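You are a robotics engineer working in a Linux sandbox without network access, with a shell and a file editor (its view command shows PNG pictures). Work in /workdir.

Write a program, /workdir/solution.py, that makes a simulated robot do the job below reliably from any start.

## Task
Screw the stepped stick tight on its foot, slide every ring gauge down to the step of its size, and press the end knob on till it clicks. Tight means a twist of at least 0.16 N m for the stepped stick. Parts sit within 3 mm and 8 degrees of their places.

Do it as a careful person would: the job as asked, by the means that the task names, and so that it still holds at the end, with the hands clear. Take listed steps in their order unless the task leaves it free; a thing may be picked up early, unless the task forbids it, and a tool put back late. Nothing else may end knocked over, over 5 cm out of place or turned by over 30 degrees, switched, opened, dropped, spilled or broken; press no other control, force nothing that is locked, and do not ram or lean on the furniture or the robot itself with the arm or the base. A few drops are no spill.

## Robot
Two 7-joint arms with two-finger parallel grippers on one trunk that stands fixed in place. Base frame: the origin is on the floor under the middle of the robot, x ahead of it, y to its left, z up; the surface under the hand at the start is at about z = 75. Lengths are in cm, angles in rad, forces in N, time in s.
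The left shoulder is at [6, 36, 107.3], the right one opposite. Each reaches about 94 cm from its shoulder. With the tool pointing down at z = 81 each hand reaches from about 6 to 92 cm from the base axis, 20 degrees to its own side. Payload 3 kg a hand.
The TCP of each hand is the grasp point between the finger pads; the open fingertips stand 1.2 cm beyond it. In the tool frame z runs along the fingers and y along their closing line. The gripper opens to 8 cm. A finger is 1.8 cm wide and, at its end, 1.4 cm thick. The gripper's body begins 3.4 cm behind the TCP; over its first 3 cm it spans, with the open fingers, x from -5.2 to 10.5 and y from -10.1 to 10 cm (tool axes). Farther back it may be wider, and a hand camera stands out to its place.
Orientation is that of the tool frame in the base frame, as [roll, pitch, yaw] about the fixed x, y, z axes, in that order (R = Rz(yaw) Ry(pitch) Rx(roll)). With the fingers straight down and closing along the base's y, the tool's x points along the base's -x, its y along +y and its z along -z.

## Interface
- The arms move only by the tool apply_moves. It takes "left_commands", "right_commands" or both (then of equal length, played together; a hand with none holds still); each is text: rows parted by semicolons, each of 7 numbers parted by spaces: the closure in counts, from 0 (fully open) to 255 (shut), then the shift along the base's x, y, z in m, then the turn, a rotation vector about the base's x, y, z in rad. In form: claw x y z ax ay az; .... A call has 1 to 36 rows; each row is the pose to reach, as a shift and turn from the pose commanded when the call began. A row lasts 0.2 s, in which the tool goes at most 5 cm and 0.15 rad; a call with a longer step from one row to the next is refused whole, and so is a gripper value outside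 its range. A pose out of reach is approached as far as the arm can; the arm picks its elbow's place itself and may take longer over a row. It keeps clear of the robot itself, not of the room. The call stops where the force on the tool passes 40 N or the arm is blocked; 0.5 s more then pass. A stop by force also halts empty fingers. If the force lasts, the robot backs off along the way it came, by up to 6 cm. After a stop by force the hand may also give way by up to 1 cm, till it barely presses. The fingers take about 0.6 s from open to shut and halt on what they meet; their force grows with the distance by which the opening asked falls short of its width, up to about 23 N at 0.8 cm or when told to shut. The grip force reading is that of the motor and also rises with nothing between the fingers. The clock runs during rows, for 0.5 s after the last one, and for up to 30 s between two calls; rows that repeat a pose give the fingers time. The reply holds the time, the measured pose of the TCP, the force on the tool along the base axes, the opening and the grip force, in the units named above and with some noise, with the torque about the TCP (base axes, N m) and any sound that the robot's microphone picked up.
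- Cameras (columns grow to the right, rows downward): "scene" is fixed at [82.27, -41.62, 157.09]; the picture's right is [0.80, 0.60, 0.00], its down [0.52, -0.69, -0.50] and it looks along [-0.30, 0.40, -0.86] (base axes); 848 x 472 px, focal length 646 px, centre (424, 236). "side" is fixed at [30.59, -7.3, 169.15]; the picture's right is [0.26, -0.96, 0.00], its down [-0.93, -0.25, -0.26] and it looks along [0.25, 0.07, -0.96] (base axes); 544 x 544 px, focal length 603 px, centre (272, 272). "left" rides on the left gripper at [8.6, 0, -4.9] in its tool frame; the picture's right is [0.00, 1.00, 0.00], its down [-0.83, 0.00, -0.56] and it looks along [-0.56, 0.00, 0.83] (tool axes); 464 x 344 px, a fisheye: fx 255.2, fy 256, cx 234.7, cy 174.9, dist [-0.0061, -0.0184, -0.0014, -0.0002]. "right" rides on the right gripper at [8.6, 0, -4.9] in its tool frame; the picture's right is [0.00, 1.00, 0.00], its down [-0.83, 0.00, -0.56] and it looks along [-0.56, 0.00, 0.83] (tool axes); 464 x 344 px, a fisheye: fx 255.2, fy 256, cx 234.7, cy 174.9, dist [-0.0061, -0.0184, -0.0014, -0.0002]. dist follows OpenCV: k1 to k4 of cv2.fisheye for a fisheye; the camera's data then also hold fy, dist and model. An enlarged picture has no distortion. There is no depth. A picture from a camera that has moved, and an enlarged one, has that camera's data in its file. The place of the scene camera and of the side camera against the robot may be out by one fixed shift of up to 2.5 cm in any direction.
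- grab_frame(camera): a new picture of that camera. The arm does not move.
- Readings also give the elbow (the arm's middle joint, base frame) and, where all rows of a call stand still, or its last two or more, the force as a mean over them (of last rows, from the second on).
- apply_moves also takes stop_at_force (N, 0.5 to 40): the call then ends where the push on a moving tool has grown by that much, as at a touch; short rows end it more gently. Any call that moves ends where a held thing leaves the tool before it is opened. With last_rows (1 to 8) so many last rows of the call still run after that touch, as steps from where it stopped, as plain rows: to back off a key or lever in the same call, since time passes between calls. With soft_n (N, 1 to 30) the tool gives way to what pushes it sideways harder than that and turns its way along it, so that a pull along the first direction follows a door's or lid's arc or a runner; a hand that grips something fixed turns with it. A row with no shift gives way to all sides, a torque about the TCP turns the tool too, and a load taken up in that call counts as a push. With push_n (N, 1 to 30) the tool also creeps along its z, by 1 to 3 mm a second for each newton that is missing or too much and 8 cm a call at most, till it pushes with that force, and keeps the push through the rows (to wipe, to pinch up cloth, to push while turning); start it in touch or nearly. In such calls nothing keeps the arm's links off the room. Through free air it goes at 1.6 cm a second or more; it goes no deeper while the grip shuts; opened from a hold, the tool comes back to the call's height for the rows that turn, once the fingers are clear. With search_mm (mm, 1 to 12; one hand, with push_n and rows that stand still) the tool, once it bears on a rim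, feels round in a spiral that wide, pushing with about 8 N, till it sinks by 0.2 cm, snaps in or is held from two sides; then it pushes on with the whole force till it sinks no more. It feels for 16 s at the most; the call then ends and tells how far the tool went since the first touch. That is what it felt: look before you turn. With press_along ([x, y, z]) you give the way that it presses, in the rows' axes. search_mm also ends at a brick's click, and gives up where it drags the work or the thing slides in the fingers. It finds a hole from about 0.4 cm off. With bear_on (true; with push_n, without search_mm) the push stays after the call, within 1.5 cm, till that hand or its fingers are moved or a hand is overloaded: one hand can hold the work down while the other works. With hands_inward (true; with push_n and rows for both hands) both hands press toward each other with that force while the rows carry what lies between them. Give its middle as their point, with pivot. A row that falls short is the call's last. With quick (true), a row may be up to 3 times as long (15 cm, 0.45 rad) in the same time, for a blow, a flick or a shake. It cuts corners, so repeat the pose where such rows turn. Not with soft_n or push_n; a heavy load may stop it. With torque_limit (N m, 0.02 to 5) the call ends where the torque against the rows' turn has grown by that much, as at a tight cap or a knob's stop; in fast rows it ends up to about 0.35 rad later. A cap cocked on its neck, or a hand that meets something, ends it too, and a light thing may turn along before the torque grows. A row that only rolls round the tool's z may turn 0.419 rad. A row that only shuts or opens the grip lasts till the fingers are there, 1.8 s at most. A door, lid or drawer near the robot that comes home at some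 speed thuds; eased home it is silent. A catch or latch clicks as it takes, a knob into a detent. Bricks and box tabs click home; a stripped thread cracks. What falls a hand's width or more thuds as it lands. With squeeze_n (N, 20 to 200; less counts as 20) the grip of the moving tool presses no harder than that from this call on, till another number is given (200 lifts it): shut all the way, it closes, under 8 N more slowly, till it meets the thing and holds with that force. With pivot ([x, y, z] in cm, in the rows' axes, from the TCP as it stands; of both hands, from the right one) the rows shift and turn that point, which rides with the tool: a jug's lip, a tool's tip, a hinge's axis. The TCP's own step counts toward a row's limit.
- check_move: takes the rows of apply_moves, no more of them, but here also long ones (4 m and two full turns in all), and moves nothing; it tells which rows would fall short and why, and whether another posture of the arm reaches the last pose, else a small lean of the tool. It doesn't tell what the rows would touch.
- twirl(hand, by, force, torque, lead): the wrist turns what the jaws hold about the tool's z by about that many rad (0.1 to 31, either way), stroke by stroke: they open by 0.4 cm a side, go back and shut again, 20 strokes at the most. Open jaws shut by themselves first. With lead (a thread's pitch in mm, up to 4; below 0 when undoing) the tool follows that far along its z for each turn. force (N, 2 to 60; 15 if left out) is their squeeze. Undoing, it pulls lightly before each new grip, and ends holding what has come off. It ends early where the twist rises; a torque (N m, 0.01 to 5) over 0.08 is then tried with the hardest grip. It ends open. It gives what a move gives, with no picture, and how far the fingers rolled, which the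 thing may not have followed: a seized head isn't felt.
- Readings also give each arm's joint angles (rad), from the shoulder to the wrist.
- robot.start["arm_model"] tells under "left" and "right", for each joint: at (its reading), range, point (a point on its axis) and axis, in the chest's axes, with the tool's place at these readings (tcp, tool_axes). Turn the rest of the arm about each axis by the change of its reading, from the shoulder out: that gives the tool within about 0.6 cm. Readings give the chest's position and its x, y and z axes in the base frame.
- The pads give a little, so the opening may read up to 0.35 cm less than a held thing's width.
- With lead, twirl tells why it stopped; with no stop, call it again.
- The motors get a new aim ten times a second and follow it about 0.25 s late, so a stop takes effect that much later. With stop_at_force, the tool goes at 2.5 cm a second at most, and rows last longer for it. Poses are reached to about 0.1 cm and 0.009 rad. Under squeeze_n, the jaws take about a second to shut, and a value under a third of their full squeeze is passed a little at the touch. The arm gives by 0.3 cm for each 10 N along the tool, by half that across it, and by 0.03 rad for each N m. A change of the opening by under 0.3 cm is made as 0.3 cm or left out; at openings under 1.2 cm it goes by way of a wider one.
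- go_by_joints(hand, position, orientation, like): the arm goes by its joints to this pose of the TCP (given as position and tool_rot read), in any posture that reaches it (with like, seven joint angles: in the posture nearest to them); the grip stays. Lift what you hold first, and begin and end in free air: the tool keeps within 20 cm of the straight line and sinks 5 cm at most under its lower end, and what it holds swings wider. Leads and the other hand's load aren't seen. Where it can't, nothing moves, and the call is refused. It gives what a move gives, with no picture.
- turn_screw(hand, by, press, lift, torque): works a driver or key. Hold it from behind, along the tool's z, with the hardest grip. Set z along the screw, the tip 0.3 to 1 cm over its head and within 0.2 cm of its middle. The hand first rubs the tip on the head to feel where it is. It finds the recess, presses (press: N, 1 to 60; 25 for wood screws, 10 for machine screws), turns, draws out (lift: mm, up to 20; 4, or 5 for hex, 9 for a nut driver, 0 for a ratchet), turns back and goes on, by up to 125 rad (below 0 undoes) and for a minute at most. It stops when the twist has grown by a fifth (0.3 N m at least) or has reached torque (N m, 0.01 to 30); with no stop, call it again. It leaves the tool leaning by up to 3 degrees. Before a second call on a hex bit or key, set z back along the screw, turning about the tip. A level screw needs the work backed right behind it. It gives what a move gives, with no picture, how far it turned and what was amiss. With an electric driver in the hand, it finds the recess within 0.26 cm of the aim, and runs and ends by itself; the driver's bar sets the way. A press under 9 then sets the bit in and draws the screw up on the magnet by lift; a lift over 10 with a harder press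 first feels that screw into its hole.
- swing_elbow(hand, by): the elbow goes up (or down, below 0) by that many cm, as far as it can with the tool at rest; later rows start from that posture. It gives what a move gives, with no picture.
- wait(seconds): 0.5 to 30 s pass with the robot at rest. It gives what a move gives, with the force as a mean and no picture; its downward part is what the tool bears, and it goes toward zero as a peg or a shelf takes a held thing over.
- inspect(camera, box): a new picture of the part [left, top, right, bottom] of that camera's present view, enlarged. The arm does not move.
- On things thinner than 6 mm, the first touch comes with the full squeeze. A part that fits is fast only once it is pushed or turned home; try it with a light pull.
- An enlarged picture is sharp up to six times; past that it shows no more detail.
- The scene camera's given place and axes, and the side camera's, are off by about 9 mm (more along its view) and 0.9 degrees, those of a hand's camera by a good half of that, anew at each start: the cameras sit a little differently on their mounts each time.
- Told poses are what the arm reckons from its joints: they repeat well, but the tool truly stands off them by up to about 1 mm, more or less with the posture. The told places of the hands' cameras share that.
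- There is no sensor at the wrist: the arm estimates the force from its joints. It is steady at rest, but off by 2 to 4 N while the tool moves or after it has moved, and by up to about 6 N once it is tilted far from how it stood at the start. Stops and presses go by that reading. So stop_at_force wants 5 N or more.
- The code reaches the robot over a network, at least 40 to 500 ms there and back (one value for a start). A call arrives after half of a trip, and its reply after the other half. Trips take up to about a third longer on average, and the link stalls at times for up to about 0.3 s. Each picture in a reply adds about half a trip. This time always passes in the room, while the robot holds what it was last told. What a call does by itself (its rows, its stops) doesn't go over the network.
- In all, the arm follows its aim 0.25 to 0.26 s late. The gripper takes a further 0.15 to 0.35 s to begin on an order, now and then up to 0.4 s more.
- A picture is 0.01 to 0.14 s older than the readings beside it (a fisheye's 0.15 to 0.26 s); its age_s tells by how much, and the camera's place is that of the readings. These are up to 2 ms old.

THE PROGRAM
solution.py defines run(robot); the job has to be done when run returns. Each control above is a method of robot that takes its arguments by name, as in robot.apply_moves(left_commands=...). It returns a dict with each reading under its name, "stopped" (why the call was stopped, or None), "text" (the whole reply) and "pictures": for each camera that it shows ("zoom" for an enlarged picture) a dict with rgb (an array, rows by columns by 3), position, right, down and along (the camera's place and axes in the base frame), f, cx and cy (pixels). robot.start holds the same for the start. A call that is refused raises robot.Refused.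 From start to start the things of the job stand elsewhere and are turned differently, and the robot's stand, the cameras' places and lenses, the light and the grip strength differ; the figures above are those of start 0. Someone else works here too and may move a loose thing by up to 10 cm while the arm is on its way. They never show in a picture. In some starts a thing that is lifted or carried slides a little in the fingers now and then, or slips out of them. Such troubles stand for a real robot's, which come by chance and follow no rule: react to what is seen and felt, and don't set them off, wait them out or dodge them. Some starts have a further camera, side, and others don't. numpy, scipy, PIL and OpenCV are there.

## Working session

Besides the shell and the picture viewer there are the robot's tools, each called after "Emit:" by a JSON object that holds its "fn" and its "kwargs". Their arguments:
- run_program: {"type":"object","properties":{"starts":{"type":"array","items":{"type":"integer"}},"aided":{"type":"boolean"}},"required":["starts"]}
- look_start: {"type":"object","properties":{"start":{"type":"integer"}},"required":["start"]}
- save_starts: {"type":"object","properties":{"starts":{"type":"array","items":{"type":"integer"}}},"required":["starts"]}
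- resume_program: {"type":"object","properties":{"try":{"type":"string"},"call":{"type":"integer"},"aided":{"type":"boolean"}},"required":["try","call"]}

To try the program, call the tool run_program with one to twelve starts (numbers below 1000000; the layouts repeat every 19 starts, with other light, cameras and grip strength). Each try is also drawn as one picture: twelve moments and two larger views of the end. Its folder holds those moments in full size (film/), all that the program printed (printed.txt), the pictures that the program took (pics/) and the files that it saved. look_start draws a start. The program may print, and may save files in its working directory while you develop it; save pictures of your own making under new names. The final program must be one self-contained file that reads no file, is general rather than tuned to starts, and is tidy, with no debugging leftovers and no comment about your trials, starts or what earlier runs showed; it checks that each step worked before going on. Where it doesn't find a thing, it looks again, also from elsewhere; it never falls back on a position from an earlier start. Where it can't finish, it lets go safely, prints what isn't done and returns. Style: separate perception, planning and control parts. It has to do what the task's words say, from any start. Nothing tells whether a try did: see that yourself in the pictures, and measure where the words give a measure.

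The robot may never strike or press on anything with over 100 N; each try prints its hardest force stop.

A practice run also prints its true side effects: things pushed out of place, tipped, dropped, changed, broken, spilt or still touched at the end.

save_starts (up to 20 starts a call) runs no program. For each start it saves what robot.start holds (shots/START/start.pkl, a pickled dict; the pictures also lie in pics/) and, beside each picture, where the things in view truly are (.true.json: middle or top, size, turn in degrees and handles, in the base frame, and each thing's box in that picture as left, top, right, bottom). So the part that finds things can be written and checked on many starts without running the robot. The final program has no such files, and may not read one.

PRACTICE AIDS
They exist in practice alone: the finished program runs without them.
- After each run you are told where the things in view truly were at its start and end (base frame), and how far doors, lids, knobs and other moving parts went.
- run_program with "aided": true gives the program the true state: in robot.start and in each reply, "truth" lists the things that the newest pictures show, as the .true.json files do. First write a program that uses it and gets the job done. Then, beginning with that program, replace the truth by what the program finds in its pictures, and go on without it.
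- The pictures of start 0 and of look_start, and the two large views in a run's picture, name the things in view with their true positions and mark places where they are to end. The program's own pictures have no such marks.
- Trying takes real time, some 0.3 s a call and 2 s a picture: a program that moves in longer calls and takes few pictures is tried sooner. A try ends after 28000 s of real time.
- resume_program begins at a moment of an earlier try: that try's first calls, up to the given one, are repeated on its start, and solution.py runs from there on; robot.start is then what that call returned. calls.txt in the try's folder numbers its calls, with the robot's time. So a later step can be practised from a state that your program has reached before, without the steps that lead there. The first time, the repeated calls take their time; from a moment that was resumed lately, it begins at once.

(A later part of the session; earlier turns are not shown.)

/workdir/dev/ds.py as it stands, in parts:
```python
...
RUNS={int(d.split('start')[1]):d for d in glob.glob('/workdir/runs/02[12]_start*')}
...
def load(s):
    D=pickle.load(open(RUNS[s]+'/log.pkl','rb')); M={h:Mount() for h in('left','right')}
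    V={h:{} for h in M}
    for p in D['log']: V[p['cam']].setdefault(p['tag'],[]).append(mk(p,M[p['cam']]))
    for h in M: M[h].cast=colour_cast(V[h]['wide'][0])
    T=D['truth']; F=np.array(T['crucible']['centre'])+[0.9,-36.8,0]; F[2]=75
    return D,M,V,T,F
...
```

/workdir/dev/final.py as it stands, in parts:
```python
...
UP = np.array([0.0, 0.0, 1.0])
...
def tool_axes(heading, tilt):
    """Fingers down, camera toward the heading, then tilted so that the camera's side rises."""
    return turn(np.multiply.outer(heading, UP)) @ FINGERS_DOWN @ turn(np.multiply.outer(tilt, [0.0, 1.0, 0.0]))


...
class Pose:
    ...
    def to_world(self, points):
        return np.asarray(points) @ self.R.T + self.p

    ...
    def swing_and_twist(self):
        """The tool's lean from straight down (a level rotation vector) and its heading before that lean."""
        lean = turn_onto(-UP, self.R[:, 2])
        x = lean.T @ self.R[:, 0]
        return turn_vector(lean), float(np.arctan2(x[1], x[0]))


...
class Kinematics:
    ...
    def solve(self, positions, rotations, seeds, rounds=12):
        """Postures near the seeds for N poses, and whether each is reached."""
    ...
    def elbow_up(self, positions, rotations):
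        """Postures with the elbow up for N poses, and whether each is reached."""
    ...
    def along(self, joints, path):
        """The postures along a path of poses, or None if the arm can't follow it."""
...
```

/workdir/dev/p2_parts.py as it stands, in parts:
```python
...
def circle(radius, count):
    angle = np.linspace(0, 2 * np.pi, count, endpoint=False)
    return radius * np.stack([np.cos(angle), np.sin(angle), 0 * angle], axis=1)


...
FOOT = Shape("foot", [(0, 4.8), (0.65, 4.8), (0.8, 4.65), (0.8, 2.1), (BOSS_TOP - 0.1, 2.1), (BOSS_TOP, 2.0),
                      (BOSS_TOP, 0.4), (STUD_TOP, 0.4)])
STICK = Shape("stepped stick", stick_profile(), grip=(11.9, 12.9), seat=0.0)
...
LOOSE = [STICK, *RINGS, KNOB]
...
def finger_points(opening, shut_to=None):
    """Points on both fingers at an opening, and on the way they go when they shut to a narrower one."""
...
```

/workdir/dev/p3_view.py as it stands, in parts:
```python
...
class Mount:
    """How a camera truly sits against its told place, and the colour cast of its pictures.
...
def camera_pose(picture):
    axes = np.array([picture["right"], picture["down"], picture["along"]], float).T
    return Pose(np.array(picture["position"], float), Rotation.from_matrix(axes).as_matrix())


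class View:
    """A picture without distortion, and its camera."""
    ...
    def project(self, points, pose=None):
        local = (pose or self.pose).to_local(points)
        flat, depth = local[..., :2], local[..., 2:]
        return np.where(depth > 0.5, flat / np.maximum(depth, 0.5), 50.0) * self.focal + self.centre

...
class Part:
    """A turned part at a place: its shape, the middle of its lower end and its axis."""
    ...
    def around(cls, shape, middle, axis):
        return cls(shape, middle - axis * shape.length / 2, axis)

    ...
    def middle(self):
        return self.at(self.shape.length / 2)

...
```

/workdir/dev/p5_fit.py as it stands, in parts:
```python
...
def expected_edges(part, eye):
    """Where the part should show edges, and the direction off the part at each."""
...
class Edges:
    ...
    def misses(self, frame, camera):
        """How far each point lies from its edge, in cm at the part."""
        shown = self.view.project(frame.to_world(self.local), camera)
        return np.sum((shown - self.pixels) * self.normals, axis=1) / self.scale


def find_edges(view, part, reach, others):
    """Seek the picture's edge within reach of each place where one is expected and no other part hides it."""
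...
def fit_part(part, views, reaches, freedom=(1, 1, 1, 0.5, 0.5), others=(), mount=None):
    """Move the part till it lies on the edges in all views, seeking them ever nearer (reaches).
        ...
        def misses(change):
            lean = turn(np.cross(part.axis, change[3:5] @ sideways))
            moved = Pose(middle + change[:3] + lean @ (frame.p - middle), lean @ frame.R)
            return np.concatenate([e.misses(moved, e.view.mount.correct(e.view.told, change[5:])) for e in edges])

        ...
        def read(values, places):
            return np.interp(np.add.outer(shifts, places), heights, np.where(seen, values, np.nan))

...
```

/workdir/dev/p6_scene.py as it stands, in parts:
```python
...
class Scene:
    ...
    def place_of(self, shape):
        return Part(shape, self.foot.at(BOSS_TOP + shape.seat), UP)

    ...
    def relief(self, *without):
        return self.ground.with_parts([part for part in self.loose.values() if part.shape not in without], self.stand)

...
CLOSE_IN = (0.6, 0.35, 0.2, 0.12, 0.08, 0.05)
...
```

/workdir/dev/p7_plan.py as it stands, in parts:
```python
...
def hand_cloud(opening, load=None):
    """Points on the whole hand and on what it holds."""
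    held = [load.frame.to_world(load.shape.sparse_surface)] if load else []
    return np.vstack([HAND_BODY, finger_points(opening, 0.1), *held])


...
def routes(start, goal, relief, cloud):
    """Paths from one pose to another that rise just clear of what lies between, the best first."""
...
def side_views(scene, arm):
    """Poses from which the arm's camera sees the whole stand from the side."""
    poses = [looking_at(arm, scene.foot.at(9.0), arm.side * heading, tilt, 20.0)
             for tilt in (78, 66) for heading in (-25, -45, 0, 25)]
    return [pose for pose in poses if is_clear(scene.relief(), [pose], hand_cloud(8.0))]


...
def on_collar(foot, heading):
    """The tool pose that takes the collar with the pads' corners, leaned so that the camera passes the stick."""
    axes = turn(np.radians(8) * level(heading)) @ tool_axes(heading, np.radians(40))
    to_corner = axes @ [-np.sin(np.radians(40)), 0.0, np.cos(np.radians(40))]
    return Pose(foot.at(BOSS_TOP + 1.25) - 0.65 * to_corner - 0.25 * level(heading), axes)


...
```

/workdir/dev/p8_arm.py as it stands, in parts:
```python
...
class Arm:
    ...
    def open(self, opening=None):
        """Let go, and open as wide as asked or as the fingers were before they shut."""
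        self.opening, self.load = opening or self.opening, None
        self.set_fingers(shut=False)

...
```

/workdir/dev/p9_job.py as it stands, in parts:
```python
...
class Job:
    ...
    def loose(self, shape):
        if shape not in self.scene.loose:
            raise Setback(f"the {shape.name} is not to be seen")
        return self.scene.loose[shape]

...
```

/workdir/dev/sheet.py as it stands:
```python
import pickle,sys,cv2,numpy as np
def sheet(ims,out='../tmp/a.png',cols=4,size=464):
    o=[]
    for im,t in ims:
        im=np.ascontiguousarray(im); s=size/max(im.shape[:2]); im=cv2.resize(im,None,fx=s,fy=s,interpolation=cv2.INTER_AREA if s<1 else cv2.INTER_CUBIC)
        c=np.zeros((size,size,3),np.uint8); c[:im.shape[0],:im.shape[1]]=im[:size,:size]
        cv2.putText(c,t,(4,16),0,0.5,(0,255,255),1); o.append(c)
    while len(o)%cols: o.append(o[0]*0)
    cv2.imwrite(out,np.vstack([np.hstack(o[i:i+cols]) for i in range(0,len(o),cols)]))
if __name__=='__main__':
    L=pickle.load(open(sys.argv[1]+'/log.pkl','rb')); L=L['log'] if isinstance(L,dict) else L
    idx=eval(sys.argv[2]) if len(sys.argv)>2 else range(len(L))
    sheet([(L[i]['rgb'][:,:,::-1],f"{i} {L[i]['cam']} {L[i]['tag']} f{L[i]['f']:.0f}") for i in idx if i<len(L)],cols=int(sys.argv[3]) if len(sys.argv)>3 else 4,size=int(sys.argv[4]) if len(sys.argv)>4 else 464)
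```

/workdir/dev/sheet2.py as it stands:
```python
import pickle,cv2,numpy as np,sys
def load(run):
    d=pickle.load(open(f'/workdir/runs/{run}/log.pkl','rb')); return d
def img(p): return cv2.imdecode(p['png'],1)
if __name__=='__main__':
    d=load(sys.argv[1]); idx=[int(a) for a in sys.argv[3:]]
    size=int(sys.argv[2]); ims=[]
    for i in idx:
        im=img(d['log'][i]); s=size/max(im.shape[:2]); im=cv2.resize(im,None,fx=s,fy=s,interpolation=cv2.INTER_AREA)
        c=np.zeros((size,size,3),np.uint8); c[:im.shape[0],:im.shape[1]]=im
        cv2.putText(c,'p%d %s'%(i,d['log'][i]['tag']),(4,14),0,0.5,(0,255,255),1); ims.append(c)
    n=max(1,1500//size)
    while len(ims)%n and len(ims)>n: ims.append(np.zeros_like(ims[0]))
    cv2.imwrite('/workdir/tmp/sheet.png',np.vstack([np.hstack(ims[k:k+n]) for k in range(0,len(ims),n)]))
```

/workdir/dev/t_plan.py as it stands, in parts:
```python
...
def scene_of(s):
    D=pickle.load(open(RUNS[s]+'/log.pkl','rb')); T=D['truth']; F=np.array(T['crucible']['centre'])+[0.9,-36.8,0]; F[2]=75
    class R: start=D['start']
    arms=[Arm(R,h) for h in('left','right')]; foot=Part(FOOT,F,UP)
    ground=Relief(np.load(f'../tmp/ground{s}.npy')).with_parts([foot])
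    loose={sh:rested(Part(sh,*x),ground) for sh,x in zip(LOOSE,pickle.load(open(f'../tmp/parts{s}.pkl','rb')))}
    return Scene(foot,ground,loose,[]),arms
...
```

```bash
cd /workdir; cat runs/023_start4/printed.txt | cut -c1-330 | head -90
```

```text
    0 #0 survey 
  116 #108    calibrate [(array([-0.06,  0.23,  0.95,  0.01, -0.01,  0.  ]), array([-0.07,  0.02,  0.  ])), (array([ 0.85, -0.28, -0.04, -0.02, -0.01,  0.01]), array([ 0.07, -0.02,  0.  ]))]
  116 #108    read_scene p50 foot [65.53 -3.46 75.  ] step [53.1  5.  76.2] 96; blue [ 76.4 -25.2  75.4] 0; oran [72.9  3.3 75.4] 0; gree [56.3 -3.8 75.4] 0; purp [ 42.4 -16.4  75.4] 0; yell [75.6 12.7 75.4] 0; red  [74.6 -6.7 75.4] 0; teal [76.5 -1.2 75.4] 0; end  [58.8 21.9 76. ] 0 MISSING []
  116 #108 mount_stick 
  143 #113    find_again p51 steppe 0.45 moved[-0.22 -0.23 -0.05] tilt 96.0 err[-0.03 -0.03 -0.05] tilt 96/96
  149 #116    take left h-31 t-96 c0.2 w1.09 z76.31
  160 #123    find_in_hand p53 steppe 0.69 moved[ 1.16 -0.29  0.19] tilt 4.9 err[0.04 0.11 0.1 ] tilt 5/5
  160 #123    axis_as_seen p53 [-0.02  0.01  0.  ]
  162 #127    find_in_hand p55 steppe 0.70 moved[ 0.04 -0.02 -0.02] tilt 0.2 err[-0.03  0.03  0.07] tilt 0/0
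  162 #127    axis_as_seen p55 [-0.01 -0.01  0.  ]
  167 #129      down 1.74 of 2.31 TOUCH F [-0.6  0.5 -1.2] over 0.57
  169 #130 screw_stick 
  176 #134    stick_on_foot p56 0.5528665659202829
  184 #138      down 3.54 of 3.50  F [-0.5 -0.3  2.1] 
  246 #139     twirl None ['fingers rolled: 17.279', 'strokes: 7']
  307 #140     twirl None ['fingers rolled: 12.566', 'strokes: 7']
  316 #145    stick_on_foot p57 0.09539136651460467
  316 #145 tighten_collar 
  343 #159    has_turned p59 (np.True_, 0.49)
  354 #166    has_turned p60 (np.False_, 0.81)
  354 #166 slide_on_ring blue ring gauge
  372 #173    find_again p61 blue r 0.00 moved[0. 0. 0.] tilt 0.0 err[-5.46  7.52  0.05] tilt 0/0
Setback: the blue ring gauge is not where it was.
  372 #173 recover 
  377 #176 survey 
  382 #180    height_on_stick p62 ('blue r', None)
  426 #228    read_scene p95 foot [65.53 -3.46 75.  ] blue [ 82.2 -32.6  74.8] 0; oran [72.9  3.3 75.7] 5; gree [56.3 -3.8 75.4] 0; purp [ 42.4 -16.4  75.4] 0; yell [75.6 12.7 75.4] 0; red  [74.6 -6.7 75.4] 0; teal [76.5 -1.2 75.4] 0; end  [58.8 22.  76. ] 0 MISSING []
  426 #228 slide_on_ring blue ring gauge
  426 #228 put_aside blue ring gauge
Setback: the hand has no room to take the blue ring gauge.
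  426 #228 recover 
  439 #231 survey 
  455 #237    height_on_stick p96 ('blue r', None)
Setback: the left arm finds no way.
  455 #237 recover 
  459 #240 survey 
  463 #244    height_on_stick p97 ('blue r', None)
  507 #294    read_scene p132 foot [65.53 -3.46 75.  ] blue [ 82.  -32.5  74.9] 0; oran [72.8  3.3 75.4] 0; gree [56.2 -3.8 75.5] 4; purp [ 42.5 -16.4  75.4] 0; yell [75.8 12.6 75.4] 0; red  [74.6 -6.7 75.4] 0; teal [76.6 -1.2 75.4] 0; end  [58.8 21.8 76.3] 0 MISSING []
  507 #294 slide_on_ring blue ring gauge
  507 #294 put_aside blue ring gauge
Setback: the hand has no room to take the blue ring gauge.
  507 #294 recover 
  523 #297 survey 
  539 #303    height_on_stick p133 ('blue r', None)
  584 #351    read_scene p166 foot [65.53 -3.46 75.  ] blue [ 82.2 -32.6  74.8] 0; oran [72.9  3.3 75.7] 5; gree [56.3 -3.8 75.4] 0; purp [ 42.5 -16.4  75.4] 0; yell [75.6 12.6 75.4] 0; red  [74.7 -6.7 75.7] 4; teal [76.5 -1.3 75.4] 0; end  [58.8 21.9 76. ] 0 MISSING []
  584 #351 slide_on_ring blue ring gauge
  584 #351 put_aside blue ring gauge
Setback: the hand has no room to take the blue ring gauge.
  584 #351 recover 
  598 #354 survey 
  613 #360    height_on_stick p167 ('blue r', None)
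Setback: the left arm finds no way.
  613 #360 recover 
  618 #363 survey 
  621 #367    height_on_stick p168 ('blue r', None)
  665 #417    read_scene p203 foot [65.53 -3.46 75.  ] blue [ 82.  -32.6  74.9] 0; oran [72.9  3.3 75.4] 0; gree [56.3 -3.8 75.4] 0; purp [ 42.4 -16.5  75.4] 0; yell [75.6 12.6 75.4] 0; red  [74.6 -6.7 75.6] 1; teal [76.5 -1.3 75.6] 7; end  [58.8 21.7 76.3] 0 MISSING []
  665 #417 slide_on_ring blue ring gauge
  665 #417 put_aside blue ring gauge
Setback: the hand has no room to take the blue ring gauge.
  665 #417 recover 
  680 #420 survey 
  695 #426    height_on_stick p204 ('blue r', None)
  740 #473    read_scene p236 foot [65.53 -3.46 75.  ] blue [ 82.2 -32.6  74.8] 0; oran [72.9  3.3 75.4] 0; gree [56.3 -3.8 75.4] 0; purp [ 42.5 -16.4  75.4] 0; yell [75.6 12.7 75.4] 0; red  [74.6 -6.7 75.4] 0; teal [76.5 -1.3 75.4] 0; end  [58.8 21.9 76. ] 0 MISSING []
  740 #473 slide_on_ring blue ring gauge
  740 #473 put_aside blue ring gauge
Setback: the hand has no room to take the blue ring gauge.
  740 #473 recover 
  753 #476 recover 
Not done: sliding down the blue ring gauge, sliding down the orange ring gauge, sliding down the green ring gauge, sliding down the purple ring gauge, sliding down the yellow ring gauge, sliding down the red ring gauge, sliding down the teal ring gauge, putting on the end knob, pressing the end knob till it clicks.
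  766 #483 END pics 237 cpu 93 elbow ymax 39 ymin -50 zmin 117
```

```bash
cd /workdir/dev; cat t_plan.py; cat ds.py; cat t_rel.py; python3 -c "
import pickle
s=pickle.load(open('/workdir/shots/0/start.pkl','rb')); import numpy as np
np.set_printoptions(precision=2,suppress=True)
for h in ('left','right'):
    m=s['arm_model'][h]; print({k:np.array(v) for k,v in m.items()})
"
```

```text
import os; os.environ['OMP_NUM_THREADS']=os.environ['OPENBLAS_NUM_THREADS']='1'
from ds import *
exec(open('p8_arm.py').read())
from multiprocessing import Pool
cv2.setNumThreads(1)
def scene_of(s):
    D=pickle.load(open(RUNS[s]+'/log.pkl','rb')); T=D['truth']; F=np.array(T['crucible']['centre'])+[0.9,-36.8,0]; F[2]=75
    class R: start=D['start']
    arms=[Arm(R,h) for h in('left','right')]; foot=Part(FOOT,F,UP)
    ground=Relief(np.load(f'../tmp/ground{s}.npy')).with_parts([foot])
    loose={sh:rested(Part(sh,*x),ground) for sh,x in zip(LOOSE,pickle.load(open(f'../tmp/parts{s}.pkl','rb')))}
    return Scene(foot,ground,loose,[]),arms
def d(g): return f"{g.arm.hand[0]}{np.degrees(g.pose.swing_and_twist()[1]):.0f}/{np.degrees(held_tilt(g.held)):.0f} c{g.cost:.1f}"
def one(s):
    sc,arms=scene_of(s); t=time.time(); line=f'{s:2d} '
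    G=[g for g in plan_grasps(sc,arms,sc.loose[STICK])[:12] if can_be_erected(sc,g)]
    line+='stick '+(d(G[0]) if G else 'NO '+str([d(g) for g in plan_grasps(sc,arms,sc.loose[STICK],grip=STICK_BALANCE)[:1]]))
    P=plan_tightening(sc,arms); line+=' tight '+(f"{P[0][0].hand[0]}{np.degrees(P[0][1][0].swing_and_twist()[1]):.0f}x{len(P[0][1])}" if P else 'NO')
    built=replace(sc,loose={k:v for k,v in sc.loose.items() if k is not STICK},stand=[sc.place_of(STICK)])
    for sh in LOOSE[1:]:
        p=sc.loose[sh]; G=plan_grasps(built,arms,p,best_tilt(sh)); ok=[g for g in G[:10] if can_be_seated(built,g)]
        line+=f' |{sh.name[:3]}'+(f'({sc.off_foot(p):.0f})' if sc.off_foot(p)<12 else '')+' '
        if ok: line+=d(ok[0])+(f' d{seating(built,ok[0].held,ok[0].opening,np.zeros(1))[2][0]:.1f}' if sh in RINGS[:3] else '')
        else:
            line+=('RELOC '+d(G[0]) if G else 'NONE')
            G=plan_grasps(sc,arms,p); line+=' early '+(d(G[0]) if G else 'NONE!!')
        built.stand=built.stand+[sc.place_of(sh)]; del built.loose[sh]
    return line+' %.0fs'%(time.time()-t)
if __name__=='__main__':
    for line in Pool(2).imap(one,[int(a) for a in sys.argv[1:]] or sorted(RUNS)): print(line)
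import pickle,glob,sys,time
exec(''.join(open('/workdir/dev/'+f).read() for f in sorted(glob.glob('p[0-7]_*.py',root_dir='/workdir/dev'))))
from sheet import sheet
RUNS={int(d.split('start')[1]):d for d in glob.glob('/workdir/runs/02[12]_start*')}
def mk(p,m): return View(p['rgb'],camera_pose(p),p['f'],(p['cx'],p['cy']),m)
def load(s):
    D=pickle.load(open(RUNS[s]+'/log.pkl','rb')); M={h:Mount() for h in('left','right')}
    V={h:{} for h in M}
    for p in D['log']: V[p['cam']].setdefault(p['tag'],[]).append(mk(p,M[p['cam']]))
    for h in M: M[h].cast=colour_cast(V[h]['wide'][0])
    T=D['truth']; F=np.array(T['crucible']['centre'])+[0.9,-36.8,0]; F[2]=75
    return D,M,V,T,F
def draw(view,part,im=None,col=(0,255,0)):
    im=np.ascontiguousarray(np.clip(view.rgb[:,:,::-1],0,255).astype(np.uint8)) if im is None else im
    pts,_=expected_edges(part,view.pose.p)
    for u in view.project(pts):
        if abs(u).max()<3000: cv2.circle(im,(int(round(u[0]*16)),int(round(u[1]*16))),8,col,-1,cv2.LINE_AA,4)
    return im
def calibrated(s):
    D,M,V,T,F=load(s); feet={}
    for h in M:
        feet[h],sh=fit_part(Part(FOOT,F,UP),V[h]['foot']+V[h]['cal'],(1.5,1.0,0.6,0.3,0.15,0.08,0.08),(1,1,0,0,0),mount=M[h])
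        M[h].offset=F-feet[h].origin
    return D,M,V,T,F
def overviews(V): return [Overview(V[h]['wide']+V[h]['tile']) for h in V]
def true_part(shape,t):
    yaw,tilt=np.radians([t['yaw'],t['tilt']])
    return np.array(t['centre']),t['tilt']
import os; os.environ['OMP_NUM_THREADS']=os.environ['OPENBLAS_NUM_THREADS']='1'
from ds import *
from multiprocessing import Pool
cv2.setNumThreads(1)
def one(s):
    D,M,V,T,F=calibrated(s); O=overviews(V); foot=Part(FOOT,F,UP)
    views=[v for h in V for k in V[h] if k!='cal' for v in V[h][k]]
    fn=f'../tmp/parts{s}.pkl'
    if not os.path.exists(fn):
        found=[]
        for sh in LOOSE:
            G=[g for o in O for g in guess(o,sh,foot) if np.linalg.norm(g.middle-T[sh.name]['centre'])<3+4*(sh is STICK)]
            found.append(locate(G,views,found+[foot])[0])
        pickle.dump([(p.origin,p.axis) for p in found],open(fn,'wb'))
    found=[Part(sh,*x) for sh,x in zip(LOOSE,pickle.load(open(fn,'rb')))]
    t=time.time(); B=board_heights(O); t1=time.time(); C=clutter_heights(O,found+[foot]); t2=time.time()
    H=Relief(np.maximum(B,C)).with_parts(found+[foot]).heights
    np.save(f'../tmp/ground{s}.npy',np.maximum(B,C))
    im=cv2.applyColorMap((np.clip(np.sqrt(H/30),0,1)*255).astype(np.uint8),cv2.COLORMAP_TURBO)
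    for t_ in T.values():
        if t_['name'] in [x.name for x in LOOSE]: continue
        c=np.array([[-1,-1,0],[1,-1,0],[1,1,0],[-1,1,0]])*t_['size']/2@turn(UP*np.radians(t_['yaw'])).T+t_['centre']
        cv2.polylines(im,[np.rint(Relief.grid.pixel_of(c)).astype(np.int32)],True,(255,255,255),1)
    cv2.putText(im,f'{s} {t1-t:.1f} {t2-t1:.1f}',(200,20),0,0.6,(255,255,255))
    return im
if __name__=='__main__':
    ims=list(Pool(2).imap(one,[int(a) for a in sys.argv[1:]] or sorted(RUNS)))
    ims=ims[:8]
    cv2.imwrite('../tmp/a.png',np.vstack([np.hstack(ims[i:i+2]) for i in range(0,len(ims),2)]))
{'at': array([ 0.32,  0.33,  0.05,  1.75, -0.02,  1.06,  0.38]), 'range': array([[-2.86,  2.86],
       [-1.73,  1.73],
       [-2.86,  2.86],
       [ 0.1 ,  3.04],
       [-2.86,  2.86],
       [-0.58,  3.12],
       [-3.65,  2.08]]), 'point': array([[ 6.  , 36.  ,  0.  ],
       [ 6.  , 36.  ,  0.  ],
       [15.76, 32.75, 29.88],
       [23.02, 29.88, 27.2 ],
       [57.95, 16.11, 15.69],
       [57.95, 16.11, 15.69],
       [66.14, 12.85,  5.  ]]), 'axis': array([[ 0.  ,  0.  , -1.  ],
       [ 0.32,  0.95,  0.  ],
       [-0.31,  0.1 , -0.95],
       [ 0.36,  0.93, -0.02],
       [-0.81,  0.32,  0.49],
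       [ 0.37,  0.93,  0.  ],
       [-0.  ,  0.  ,  1.  ]]), 'slides': array([False, False, False, False, False, False, False]), 'tcp': array([66.15, 12.85, -5.  ]), 'tool_axes': array([[-1.,  0., -0.],
       [ 0.,  1.,  0.],
       [ 0.,  0., -1.]])}
{'at': array([-0.1 , -0.04,  0.01,  2.28,  0.  ,  0.9 , -0.09]), 'range': array([[-2.86,  2.86],
       [-1.73,  1.73],
       [-2.86,  2.86],
       [ 0.1 ,  3.04],
       [-2.86,  2.86],
       [-0.58,  3.12],
       [-3.65,  2.08]]), 'point': array([[  6.  , -36.  ,   0.  ],
       [  6.  , -36.  ,   0.  ],
       [  4.69, -35.87,  31.57],
       [ 12.91, -36.58,  31.92],
       [ 47.97, -39.63,  14.49],
       [ 47.97, -39.63,  14.49],
       [ 56.74, -40.4 ,   3.79]]), 'axis': array([[ 0.  ,  0.  ,  1.  ],
       [ 0.1 ,  0.99,  0.  ],
       [-0.04,  0.  ,  1.  ],
       [ 0.09,  1.  , -0.  ],
       [ 0.78, -0.07, -0.62],
       [ 0.09,  1.  ,  0.  ],
       [ 0.  , -0.  , -1.  ]]), 'slides': array([False, False, False, False, False, False, False]), 'tcp': array([ 56.75, -40.4 ,  -6.21]), 'tool_axes': array([[-1., -0., -0.],
       [-0.,  1., -0.],
       [ 0., -0., -1.]])}
```

```bash
cd /workdir/dev; cat > t_route.py <<'E'
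from t_plan import *
np.set_printoptions(precision=2,suppress=True,linewidth=200)
def tryroute(arm,j,start,goal,rel):
    out=[]
    for path in routes(start,goal,rel,hand_cloud(4.0)):
        P=arm.kinematics.along(j,path)
        if P is None:
            jj=j
            for k,pose in enumerate(path):
                jj2,ok=arm.kinematics.solve(pose.p[None],pose.R[None],jj,rounds=6)
                if not ok[0]: break
                jj=jj2[0]
            out.append('fail@%d/%d %s %s'%(k,len(path),pose.p.round(0),jj2[0]))
        else: out.append('ok %s'%P[-1]); break
    return out
for s in (0,4):
    if s not in RUNS: continue
    sc,arms=scene_of(s); sc.stand=[sc.place_of(STICK)]; del sc.loose[STICK]
    for arm in arms:
        for pose in side_views(sc,arm)[:3]:
            j,ok=arm.kinematics.elbow_up(pose.p[None],pose.R[None])
            print(s,arm.hand,pose.p,np.degrees(pose.swing_and_twist()[1]).round(),j[0],ok)
            for o in tryroute(arm,j[0],pose,arm.parking,sc.relief()): print('     ',o)
        for x,y,z in [(58, 19, 115), (52, 8, 113), (64, 27, 116)]:
            j,ok=arm.kinematics.elbow_up(arm.parking.p[None],arm.parking.R[None])
            goal=Pose(np.array([x,arm.side*y,z],float),tool_axes(0.0,np.radians(24)))
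            print('station',arm.hand,goal.p,j[0],arm.kinematics.elbow_up(goal.p[None],goal.R[None]))
            for o in tryroute(arm,j[0],arm.parking,goal,sc.relief()): print('     ',o)
E
python3 t_route.py
```

```text
4 left [55.71  1.05 89.07] -25.0 [ 1.79  1.4  -1.09  2.46  0.25 -0.56 -1.95] [False]
      fail@0/38 [56.  1. 89.] [ 1.84  1.52 -1.16  2.45  0.21 -0.56 -1.79]
      fail@0/46 [56.  1. 89.] [ 1.84  1.52 -1.16  2.45  0.21 -0.56 -1.79]
      fail@0/91 [56.  1. 89.] [ 1.84  1.52 -1.16  2.45  0.21 -0.56 -1.79]
      fail@0/38 [56.  1. 89.] [ 1.84  1.52 -1.16  2.45  0.21 -0.56 -1.79]
      fail@0/46 [56.  1. 89.] [ 1.84  1.52 -1.16  2.45  0.21 -0.56 -1.79]
      fail@0/91 [56.  1. 89.] [ 1.84  1.52 -1.16  2.45  0.21 -0.56 -1.79]
4 left [57.86  4.12 89.07] -45.0 [-0.3   0.94  0.7   2.45 -0.39 -0.56 -3.63] [False]
      fail@0/35 [58.  4. 89.] [-0.3   0.94  0.7   2.45 -0.39 -0.56 -3.63]
      fail@0/49 [58.  4. 89.] [-0.3   0.94  0.7   2.45 -0.39 -0.56 -3.63]
      fail@0/88 [58.  4. 89.] [-0.3   0.94  0.7   2.45 -0.39 -0.56 -3.63]
      fail@0/35 [58.  4. 89.] [-0.3   0.94  0.7   2.45 -0.39 -0.56 -3.63]
      fail@0/49 [58.  4. 89.] [-0.3   0.94  0.7   2.45 -0.39 -0.56 -3.63]
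      fail@0/88 [58.  4. 89.] [-0.3   0.94  0.7   2.45 -0.39 -0.56 -3.63]
4 left [54.71 -3.52 89.07] 0.0 [ 1.57  0.64 -0.73  2.14 -1.97  0.77 -0.26] [ True]
      fail@23/42 [ 47.  19. 106.] [ 1.38 -0.78 -0.92  2.67 -1.3   0.86 -3.63]
      ok [ 0.95 -0.87 -0.66  2.36 -0.49  1.54  0.5 ]
station left [ 58.  19. 115.] [ 0.   -0.63 -0.    2.39 -0.    1.38  0.  ] (array([[ 0.39, -0.24, -0.04,  2.26, -0.22,  0.74, -2.66]]), array([ True]))
      ok [ 0.66 -0.25 -0.3   2.25 -0.32  0.75 -2.59]
station left [ 52.   8. 113.] [ 0.   -0.63 -0.    2.39 -0.    1.38  0.  ] (array([[ 0.67, -0.23, -0.07,  2.28, -0.36,  0.77, -2.32]]), array([ True]))
      ok [ 0.7  -0.23 -0.1   2.28 -0.37  0.77 -2.32]
station left [ 64.  27. 116.] [ 0.   -0.63 -0.    2.39 -0.    1.38  0.  ] (array([[ 0.19, -0.13, -0.02,  2.13, -0.11,  0.73, -2.91]]), array([ True]))
      ok [ 0.58 -0.15 -0.4   2.13 -0.19  0.74 -2.85]
4 right [55.68 -8.04 88.93] 25.0 [ 1.25  0.77 -0.62  2.7   0.2  -0.56 -2.67] [False]
      fail@0/38 [56. -8. 89.] [ 1.36  0.85 -0.72  2.69  0.21 -0.56 -2.56]
      fail@0/91 [56. -8. 89.] [ 1.36  0.85 -0.72  2.69  0.21 -0.56 -2.56]
      fail@0/46 [56. -8. 89.] [ 1.36  0.85 -0.72  2.69  0.21 -0.56 -2.56]
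      fail@0/38 [56. -8. 89.] [ 1.36  0.85 -0.72  2.69  0.21 -0.56 -2.56]
      fail@0/91 [56. -8. 89.] [ 1.36  0.85 -0.72  2.69  0.21 -0.56 -2.56]
      fail@0/46 [56. -8. 89.] [ 1.36  0.85 -0.72  2.69  0.21 -0.56 -2.56]
4 right [ 57.83 -11.13  88.93] 45.0 [-0.52  0.96  0.72  2.52 -0.56 -0.56 -3.63] [False]
      fail@0/35 [ 58. -11.  89.] [-0.52  0.96  0.72  2.52 -0.56 -0.56 -3.63]
      fail@0/88 [ 58. -11.  89.] [-0.52  0.96  0.72  2.52 -0.56 -0.56 -3.63]
      fail@0/49 [ 58. -11.  89.] [-0.52  0.96  0.72  2.52 -0.56 -0.56 -3.63]
      fail@0/35 [ 58. -11.  89.] [-0.52  0.96  0.72  2.52 -0.56 -0.56 -3.63]
      fail@0/88 [ 58. -11.  89.] [-0.52  0.96  0.72  2.52 -0.56 -0.56 -3.63]
      fail@0/49 [ 58. -11.  89.] [-0.52  0.96  0.72  2.52 -0.56 -0.56 -3.63]
4 right [54.68 -3.47 88.93] 0.0 [ 1.45  0.5  -0.67  2.31 -2.16  0.87 -0.16] [ True]
      ok [ 0.86 -0.82 -0.62  2.36 -0.44  1.51  0.44]
station right [ 58. -19. 115.] [-0.   -0.63  0.    2.39 -0.    1.38 -0.  ] (array([[ 0.39, -0.24, -0.04,  2.26, -0.22,  0.74, -2.66]]), array([ True]))
      fail@21/34 [ 53. -25. 116.] [-0.47 -0.51  0.64  2.33  0.31  0.97  2.06]
      ok [ 0.66 -0.25 -0.29  2.25 -0.32  0.75 -2.59]
station right [ 52.  -8. 113.] [-0.   -0.63  0.    2.39 -0.    1.38 -0.  ] (array([[ 0.67, -0.23, -0.07,  2.28, -0.36,  0.77, -2.32]]), array([ True]))
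      fail@20/34 [ 48. -18. 115.] [-0.41 -0.62  0.73  2.39  0.39  1.01  2.06]
      ok [ 0.7  -0.23 -0.1   2.28 -0.37  0.77 -2.32]
station right [ 64. -27. 116.] [-0.   -0.63  0.    2.39 -0.    1.38 -0.  ] (array([[ 0.19, -0.13, -0.02,  2.13, -0.11,  0.73, -2.91]]), array([ True]))
      fail@21/34 [ 57. -30. 117.] [-0.43 -0.36  0.5   2.24  0.19  0.95  2.06]
      ok [ 0.58 -0.15 -0.4   2.13 -0.19  0.74 -2.85]
```

```bash
cd /workdir/dev; cat > t_col.py <<'E'
from ds import *
np.set_printoptions(precision=2,suppress=True)
foot=Part(FOOT,np.array([0,0,75.]),UP)
P=on_collar(foot,0.0); print(P.p-[0,0,76.6])
for w in (5.0,4.2,3.4):
    pts=P.to_world(finger_points(w))-[0,0,76.6]
    for s in (1,-1):
        q=pts[pts[:,1]*s>0]; inner=q[np.hypot(q[:,0],q[:,1])<2.25]
        print(w,s,'lowest',q[q[:,2].argmin()],'within boss',inner[inner[:,2].argmin()] if len(inner) else None)
E
python3 t_col.py; python3 sheet2.py 023_start19 500 58 59 95 96 56 57
```

```text
[-0.25 -0.09  1.89]
5.0 1 lowest [-0.01  2.58  0.89] within boss [0.05 2.24 3.27]
5.0 -1 lowest [-0.01 -3.76 -0.  ] within boss None
4.2 1 lowest [-0.01  2.18  0.83] within boss [-0.01  2.18  0.83]
4.2 -1 lowest [-0.01 -3.37  0.05] within boss [-0.01 -1.98  0.25]
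3.4 1 lowest [-0.01  1.78  0.77] within boss [-0.01  1.78  0.77]
3.4 -1 lowest [-0.01 -2.97  0.11] within boss [-0.01 -1.93  0.25]
```

View /workdir/tmp/sheet.png

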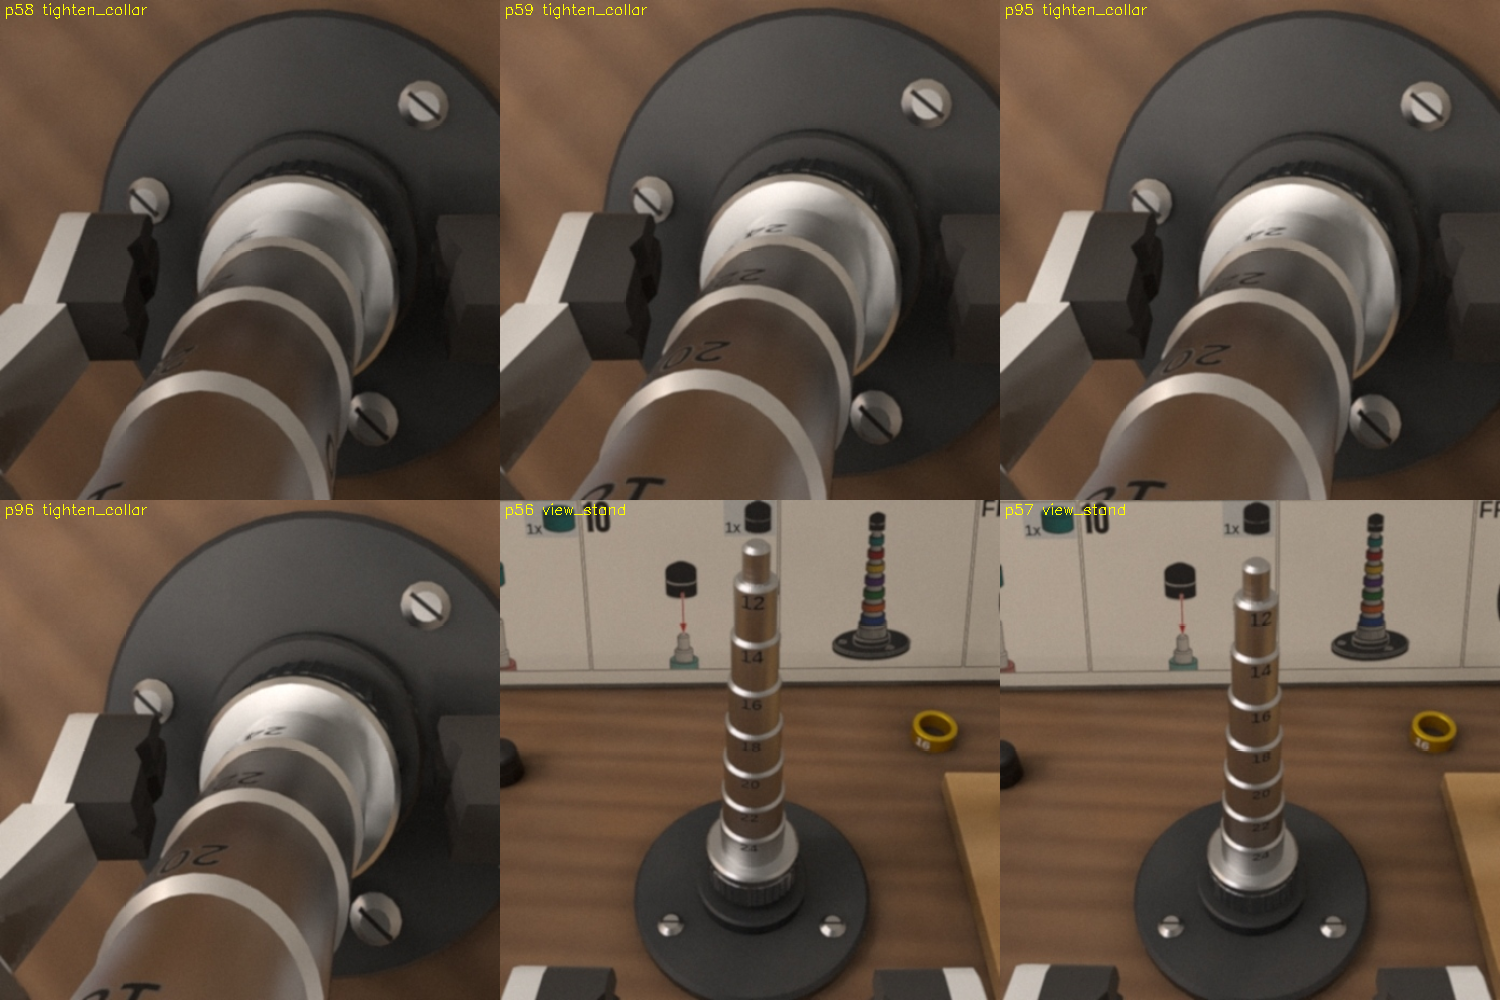

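```bash
cd /workdir; sed -n 157,173p runs/023_start19/calls.txt | tr '\n' ';'; echo; sed -n 246,259p runs/023_start19/calls.txt | tr '\n' ';'; cd dev; cat > dl.py <<'E'
import os; os.environ['OMP_NUM_THREADS']=os.environ['OPENBLAS_NUM_THREADS']='1'
import pickle,glob,sys,time
exec(''.join(open('/workdir/dev/'+f).read() for f in sorted(glob.glob('p[0-8]_*.py',root_dir='/workdir/dev'))))
np.set_printoptions(precision=2,suppress=True,linewidth=220); cv2.setNumThreads(1)
SH={s.name:s for s in [FOOT,*LOOSE]}
def load(run): return pickle.load(open(f'/workdir/runs/{run}/log.pkl','rb'))
def mounts(ev):
    M={}
    for h,(e,o,c) in ev[4].items(): M[h]=Mount(); M[h].error,M[h].offset,M[h].cast=e,o,c
    return M
def view(D,i,M):
    p=D['log'][i]; return View(np.ascontiguousarray(cv2.imdecode(p['png'],1)[:,:,::-1]),camera_pose(p),p['f'],(p['cx'],p['cy']),M[p['cam']])
def parts(ev): return [Part(SH[n],o,a) for n,o,a in ev[3]]
def truth(D,i): return {t['name']:t for t in D['log'][i]['truth'] or []}
def draw(view,part,im=None,col=(0,255,0),r=8):
    im=np.ascontiguousarray(np.clip(view.rgb[:,:,::-1],0,255).astype(np.uint8)) if im is None else im
    pts,_=expected_edges(part,view.pose.p)
    for u in view.project(pts):
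        if abs(u).max()<3000: cv2.circle(im,(int(round(u[0]*16)),int(round(u[1]*16))),r,col,-1,cv2.LINE_AA,4)
    return im
def sheet(ims,size=500,labels=None):
    out=[]
    for k,im in enumerate(ims):
        s=size/max(im.shape[:2]); im=cv2.resize(im,None,fx=s,fy=s,interpolation=cv2.INTER_AREA if s<1 else cv2.INTER_LINEAR)
        c=np.zeros((size,size,3),np.uint8); c[:im.shape[0],:im.shape[1]]=im
        if labels: cv2.putText(c,str(labels[k]),(4,14),0,0.5,(0,255,255),1)
        out.append(c)
    n=max(1,1500//size)
    while len(out)%n and len(out)>n: out.append(np.zeros_like(out[0]))
    cv2.imwrite('/workdir/tmp/sheet.png',np.vstack([np.hstack(out[k:k+n]) for k in range(0,len(out),n)]))
E
cat > t_ih.py <<'E'
from dl import *
D=load('023_start19'); ims=[]
for ev in D['ev']:
    if ev[0]=='find_in_hand' and 'ring' in ev[3][0][0]:
        v=view(D,ev[1]-1,mounts(ev)); a,b=parts(ev); t=truth(D,ev[1]-1)[a.shape.name]
        tp=Part.around(a.shape,np.array(t['centre']),UP)
        print(a.shape.name,'prior err',a.middle-t['centre'],'fit err',b.middle-t['centre'],t['tilt'],'cam',v.pose.p-t['centre'])
        ims.append(draw(v,tp,draw(v,b),(0,0,255)))
sheet(ims[:6])
E
python3 t_ih.py
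```

```text
157 354.5 s inspect;158 354.8 s check_move;159 359.5 s apply_moves;160 361.0 s apply_moves;161 367.8 s apply_moves;162 368.9 s apply_moves;163 370.0 s wait;164 370.2 s inspect;165 372.5 s apply_moves;166 375.4 s apply_moves;167 377.3 s apply_moves;168 380.4 s apply_moves;169 381.4 s apply_moves;170 382.6 s wait;171 382.7 s inspect;172 388.9 s apply_moves;173 390.0 s wait;
246 537.4 s apply_moves;247 538.6 s apply_moves;248 545.5 s apply_moves;249 546.6 s apply_moves;250 547.7 s wait;251 547.9 s inspect;252 549.6 s apply_moves;253 552.5 s apply_moves;254 554.5 s apply_moves;255 557.6 s apply_moves;256 558.8 s apply_moves;257 559.9 s wait;258 560.1 s inspect;259 561.3 s check_move;blue ring gauge prior err [ 0.07  0.11 -0.06] fit err [-0.1   0.02 -0.23] 0 cam [3.85 0.07 9.66]
orange ring gauge prior err [-0.03 -0.04  0.05] fit err [-0.19  0.03 -0.28] 0 cam [ 3.94 -0.72 10.66]
green ring gauge prior err [-0.03  0.08  0.37] fit err [-0.18  0.   -0.18] 0 cam [4.29 1.7  9.55]
purple ring gauge prior err [ 0.04 -0.12  0.11] fit err [-0.12 -0.   -0.24] 2 cam [ 4.32 -1.79 10.31]
yellow ring gauge prior err [-0.07  0.08 -0.05] fit err [-0.21  0.09 -0.23] 0 cam [ 4.51 -1.67 10.21]
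red ring gauge prior err [ 0.01 -0.01  0.07] fit err [-0.11  0.09 -0.29] 8 cam [ 3.17 -1.46 10.77]
teal ring gauge prior err [-0.02 -0.06  0.1 ] fit err [-0.19  0.06 -0.28] 6 cam [ 3.58 -1.68 10.56]
```

View /workdir/tmp/sheet.png

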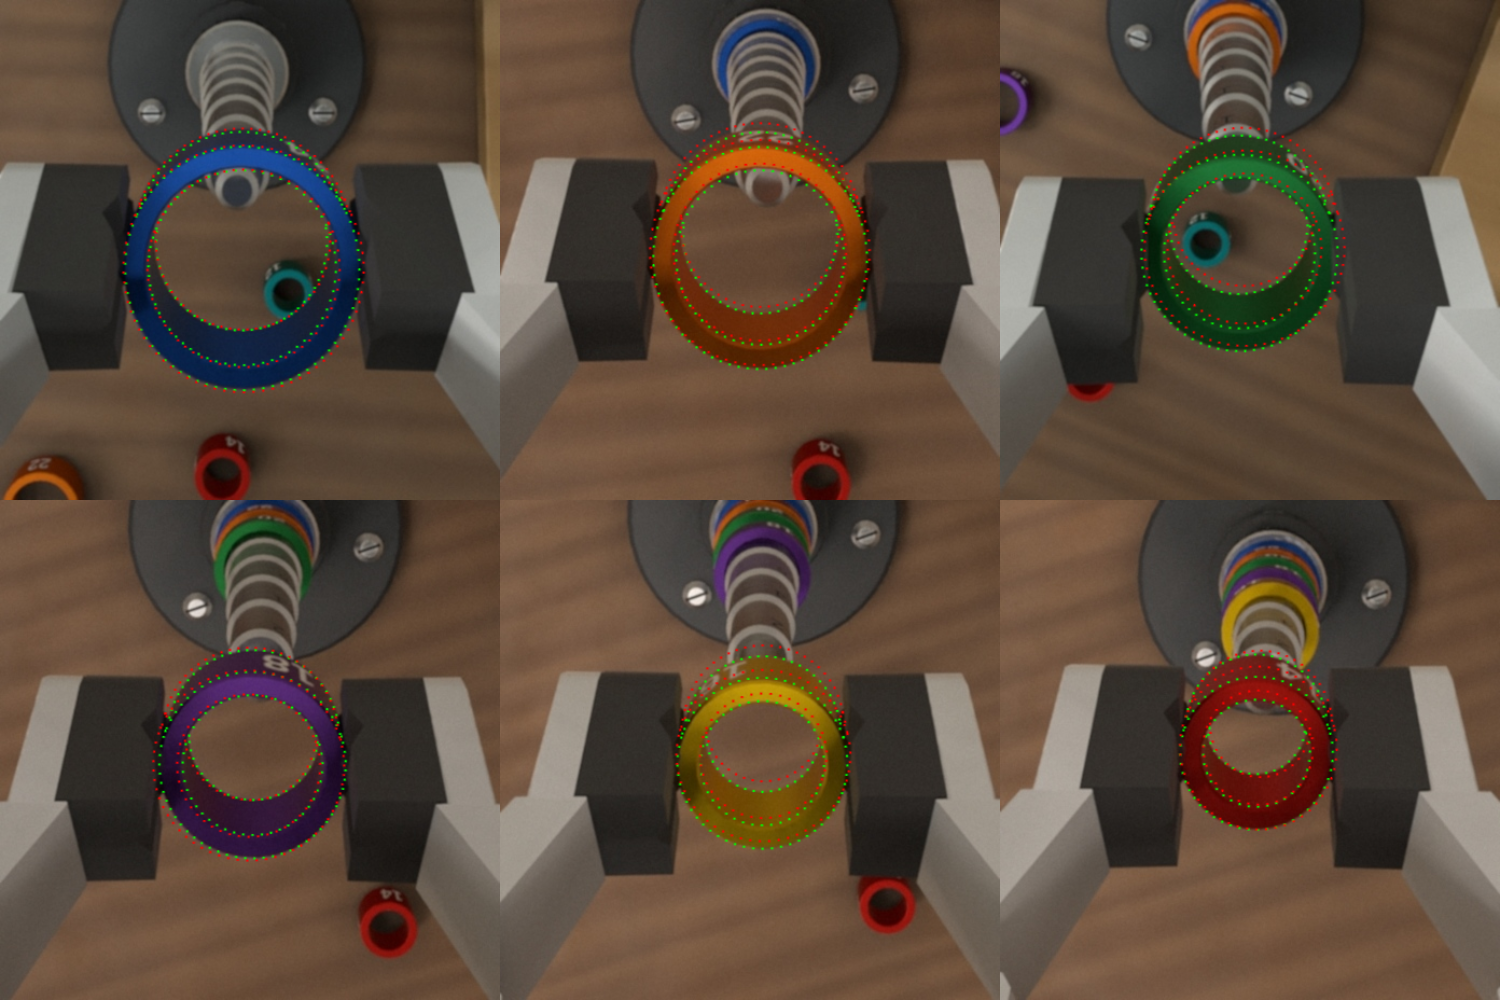

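```bash
cd /workdir/dev; cat > t_ih2.py <<'E'
from dl import *
D=load('023_start19')
for ev in D['ev']:
    if ev[0] in('find_in_hand','find_again') and 'ring' in ev[3][0][0]:
        v=view(D,ev[1]-1,mounts(ev)); a,b=parts(ev); t=truth(D,ev[1]-1)[a.shape.name]
        free,_=fit_part(b,[v],CLOSE_IN,(.5,.5,.5,.3,.3))
        p=Part.around(b.shape,np.append(b.middle[:2],t['centre'][2] if ev[0]=='find_in_hand' or t['tilt'] else 75.45),b.axis if ev[0]=='find_in_hand' or t['tilt'] else UP)
        p,sh=fit_part(p,[v],CLOSE_IN,(.5,.5,0,.3,.3))
        e=find_edges(v,p,0.1,[]); m=-e.misses(p.frame,v.pose); r=np.hypot(*e.local[:,:2].T); out=r>p.shape.radius-0.05; top=e.local[:,2]>0.8
        print(ev[0][5:],a.shape.name[:6],'dist %.1f'%np.linalg.norm(v.pose.p-p.middle),'free err',free.middle-t['centre'],'fixed err',p.middle-t['centre'],'%.2f tilt %.1f'%(sh,np.degrees(p.tilt)),'edge beyond material: outer top %.3f outer low %.3f bore top %.3f bore low %.3f'%tuple(np.median(m[k]) for k in (out&top,out&~top,~out&top,~out&~top)))
E
python3 t_ih2.py 2>/dev/null
```

```text
again red ri dist 15.1 free err [ 0.02  0.16 -0.33] fixed err [0.01 0.04 0.  ] 0.75 tilt 46.2 edge beyond material: outer top 0.000 outer low -0.044 bore top 0.004 bore low nan
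again red ri dist 13.4 free err [ 0.17  0.05 -0.09] fixed err [-0.01 -0.05  0.05] 0.95 tilt 0.5 edge beyond material: outer top -0.003 outer low -0.027 bore top 0.001 bore low -0.037
again blue r dist 14.2 free err [-0.16  0.02 -0.22] fixed err [-0.05 -0.04  0.05] 0.59 tilt 0.6 edge beyond material: outer top -0.029 outer low -0.086 bore top -0.008 bore low -0.071
in_hand blue r dist 10.4 free err [-0.12  0.02 -0.27] fixed err [0.01 0.02 0.  ] 0.55 tilt 1.1 edge beyond material: outer top -0.042 outer low -0.072 bore top -0.004 bore low -0.003
again orange dist 15.1 free err [-0.1   0.01 -0.16] fixed err [-0.05  0.02  0.05] 0.77 tilt 1.2 edge beyond material: outer top -0.029 outer low -0.104 bore top 0.001 bore low -0.004
in_hand orange dist 11.4 free err [-0.19  0.03 -0.29] fixed err [-0.05  0.    0.  ] 0.56 tilt 2.0 edge beyond material: outer top -0.028 outer low -0.078 bore top 0.004 bore low -0.003
again green  dist 14.1 free err [-0.03 -0.04 -0.11] fixed err [ 0.03 -0.05  0.05] 0.95 tilt 1.2 edge beyond material: outer top -0.027 outer low -0.020 bore top 0.008 bore low -0.001
in_hand green  dist 10.6 free err [-0.18  0.   -0.18] fixed err [-0.11  0.03  0.  ] 0.60 tilt 1.6 edge beyond material: outer top -0.037 outer low -0.012 bore top -0.003 bore low -0.002
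again purple dist 15.0 free err [-0.15 -0.03 -0.14] fixed err [-0.08 -0.03  0.05] 0.84 tilt 1.6 edge beyond material: outer top -0.027 outer low -0.023 bore top 0.005 bore low -0.003
in_hand purple dist 11.3 free err [-0.12 -0.   -0.25] fixed err [-0.03 -0.04  0.  ] 0.54 tilt 0.9 edge beyond material: outer top -0.046 outer low -0.020 bore top -0.002 bore low 0.000
again yellow dist 15.0 free err [-0.17  0.02 -0.17] fixed err [-0.1   0.01  0.05] 0.81 tilt 0.3 edge beyond material: outer top -0.018 outer low -0.038 bore top 0.007 bore low -0.001
in_hand yellow dist 11.3 free err [-0.23  0.09 -0.27] fixed err [-0.11  0.05  0.  ] 0.61 tilt 1.7 edge beyond material: outer top -0.035 outer low -0.029 bore top 0.001 bore low -0.000
again red ri dist 15.1 free err [-0.19 -0.05 -0.19] fixed err [-0.1  -0.03  0.05] 0.88 tilt 1.4 edge beyond material: outer top -0.020 outer low -0.029 bore top 0.001 bore low -0.001
in_hand red ri dist 11.3 free err [-0.11  0.09 -0.3 ] fixed err [-0.03  0.04  0.  ] 0.53 tilt 6.9 edge beyond material: outer top -0.045 outer low -0.033 bore top 0.004 bore low 0.000
again teal r dist 15.0 free err [-0.19 -0.1  -0.14] fixed err [-0.   -0.03  0.05] 0.75 tilt 1.5 edge beyond material: outer top -0.024 outer low -0.057 bore top 0.002 bore low -0.003
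in_hand teal r dist 11.3 free err [-0.2   0.07 -0.29] fixed err [-0.1   0.02  0.  ] 0.52 tilt 4.4 edge beyond material: outer top -0.043 outer low -0.052 bore top -0.002 bore low -0.000
```

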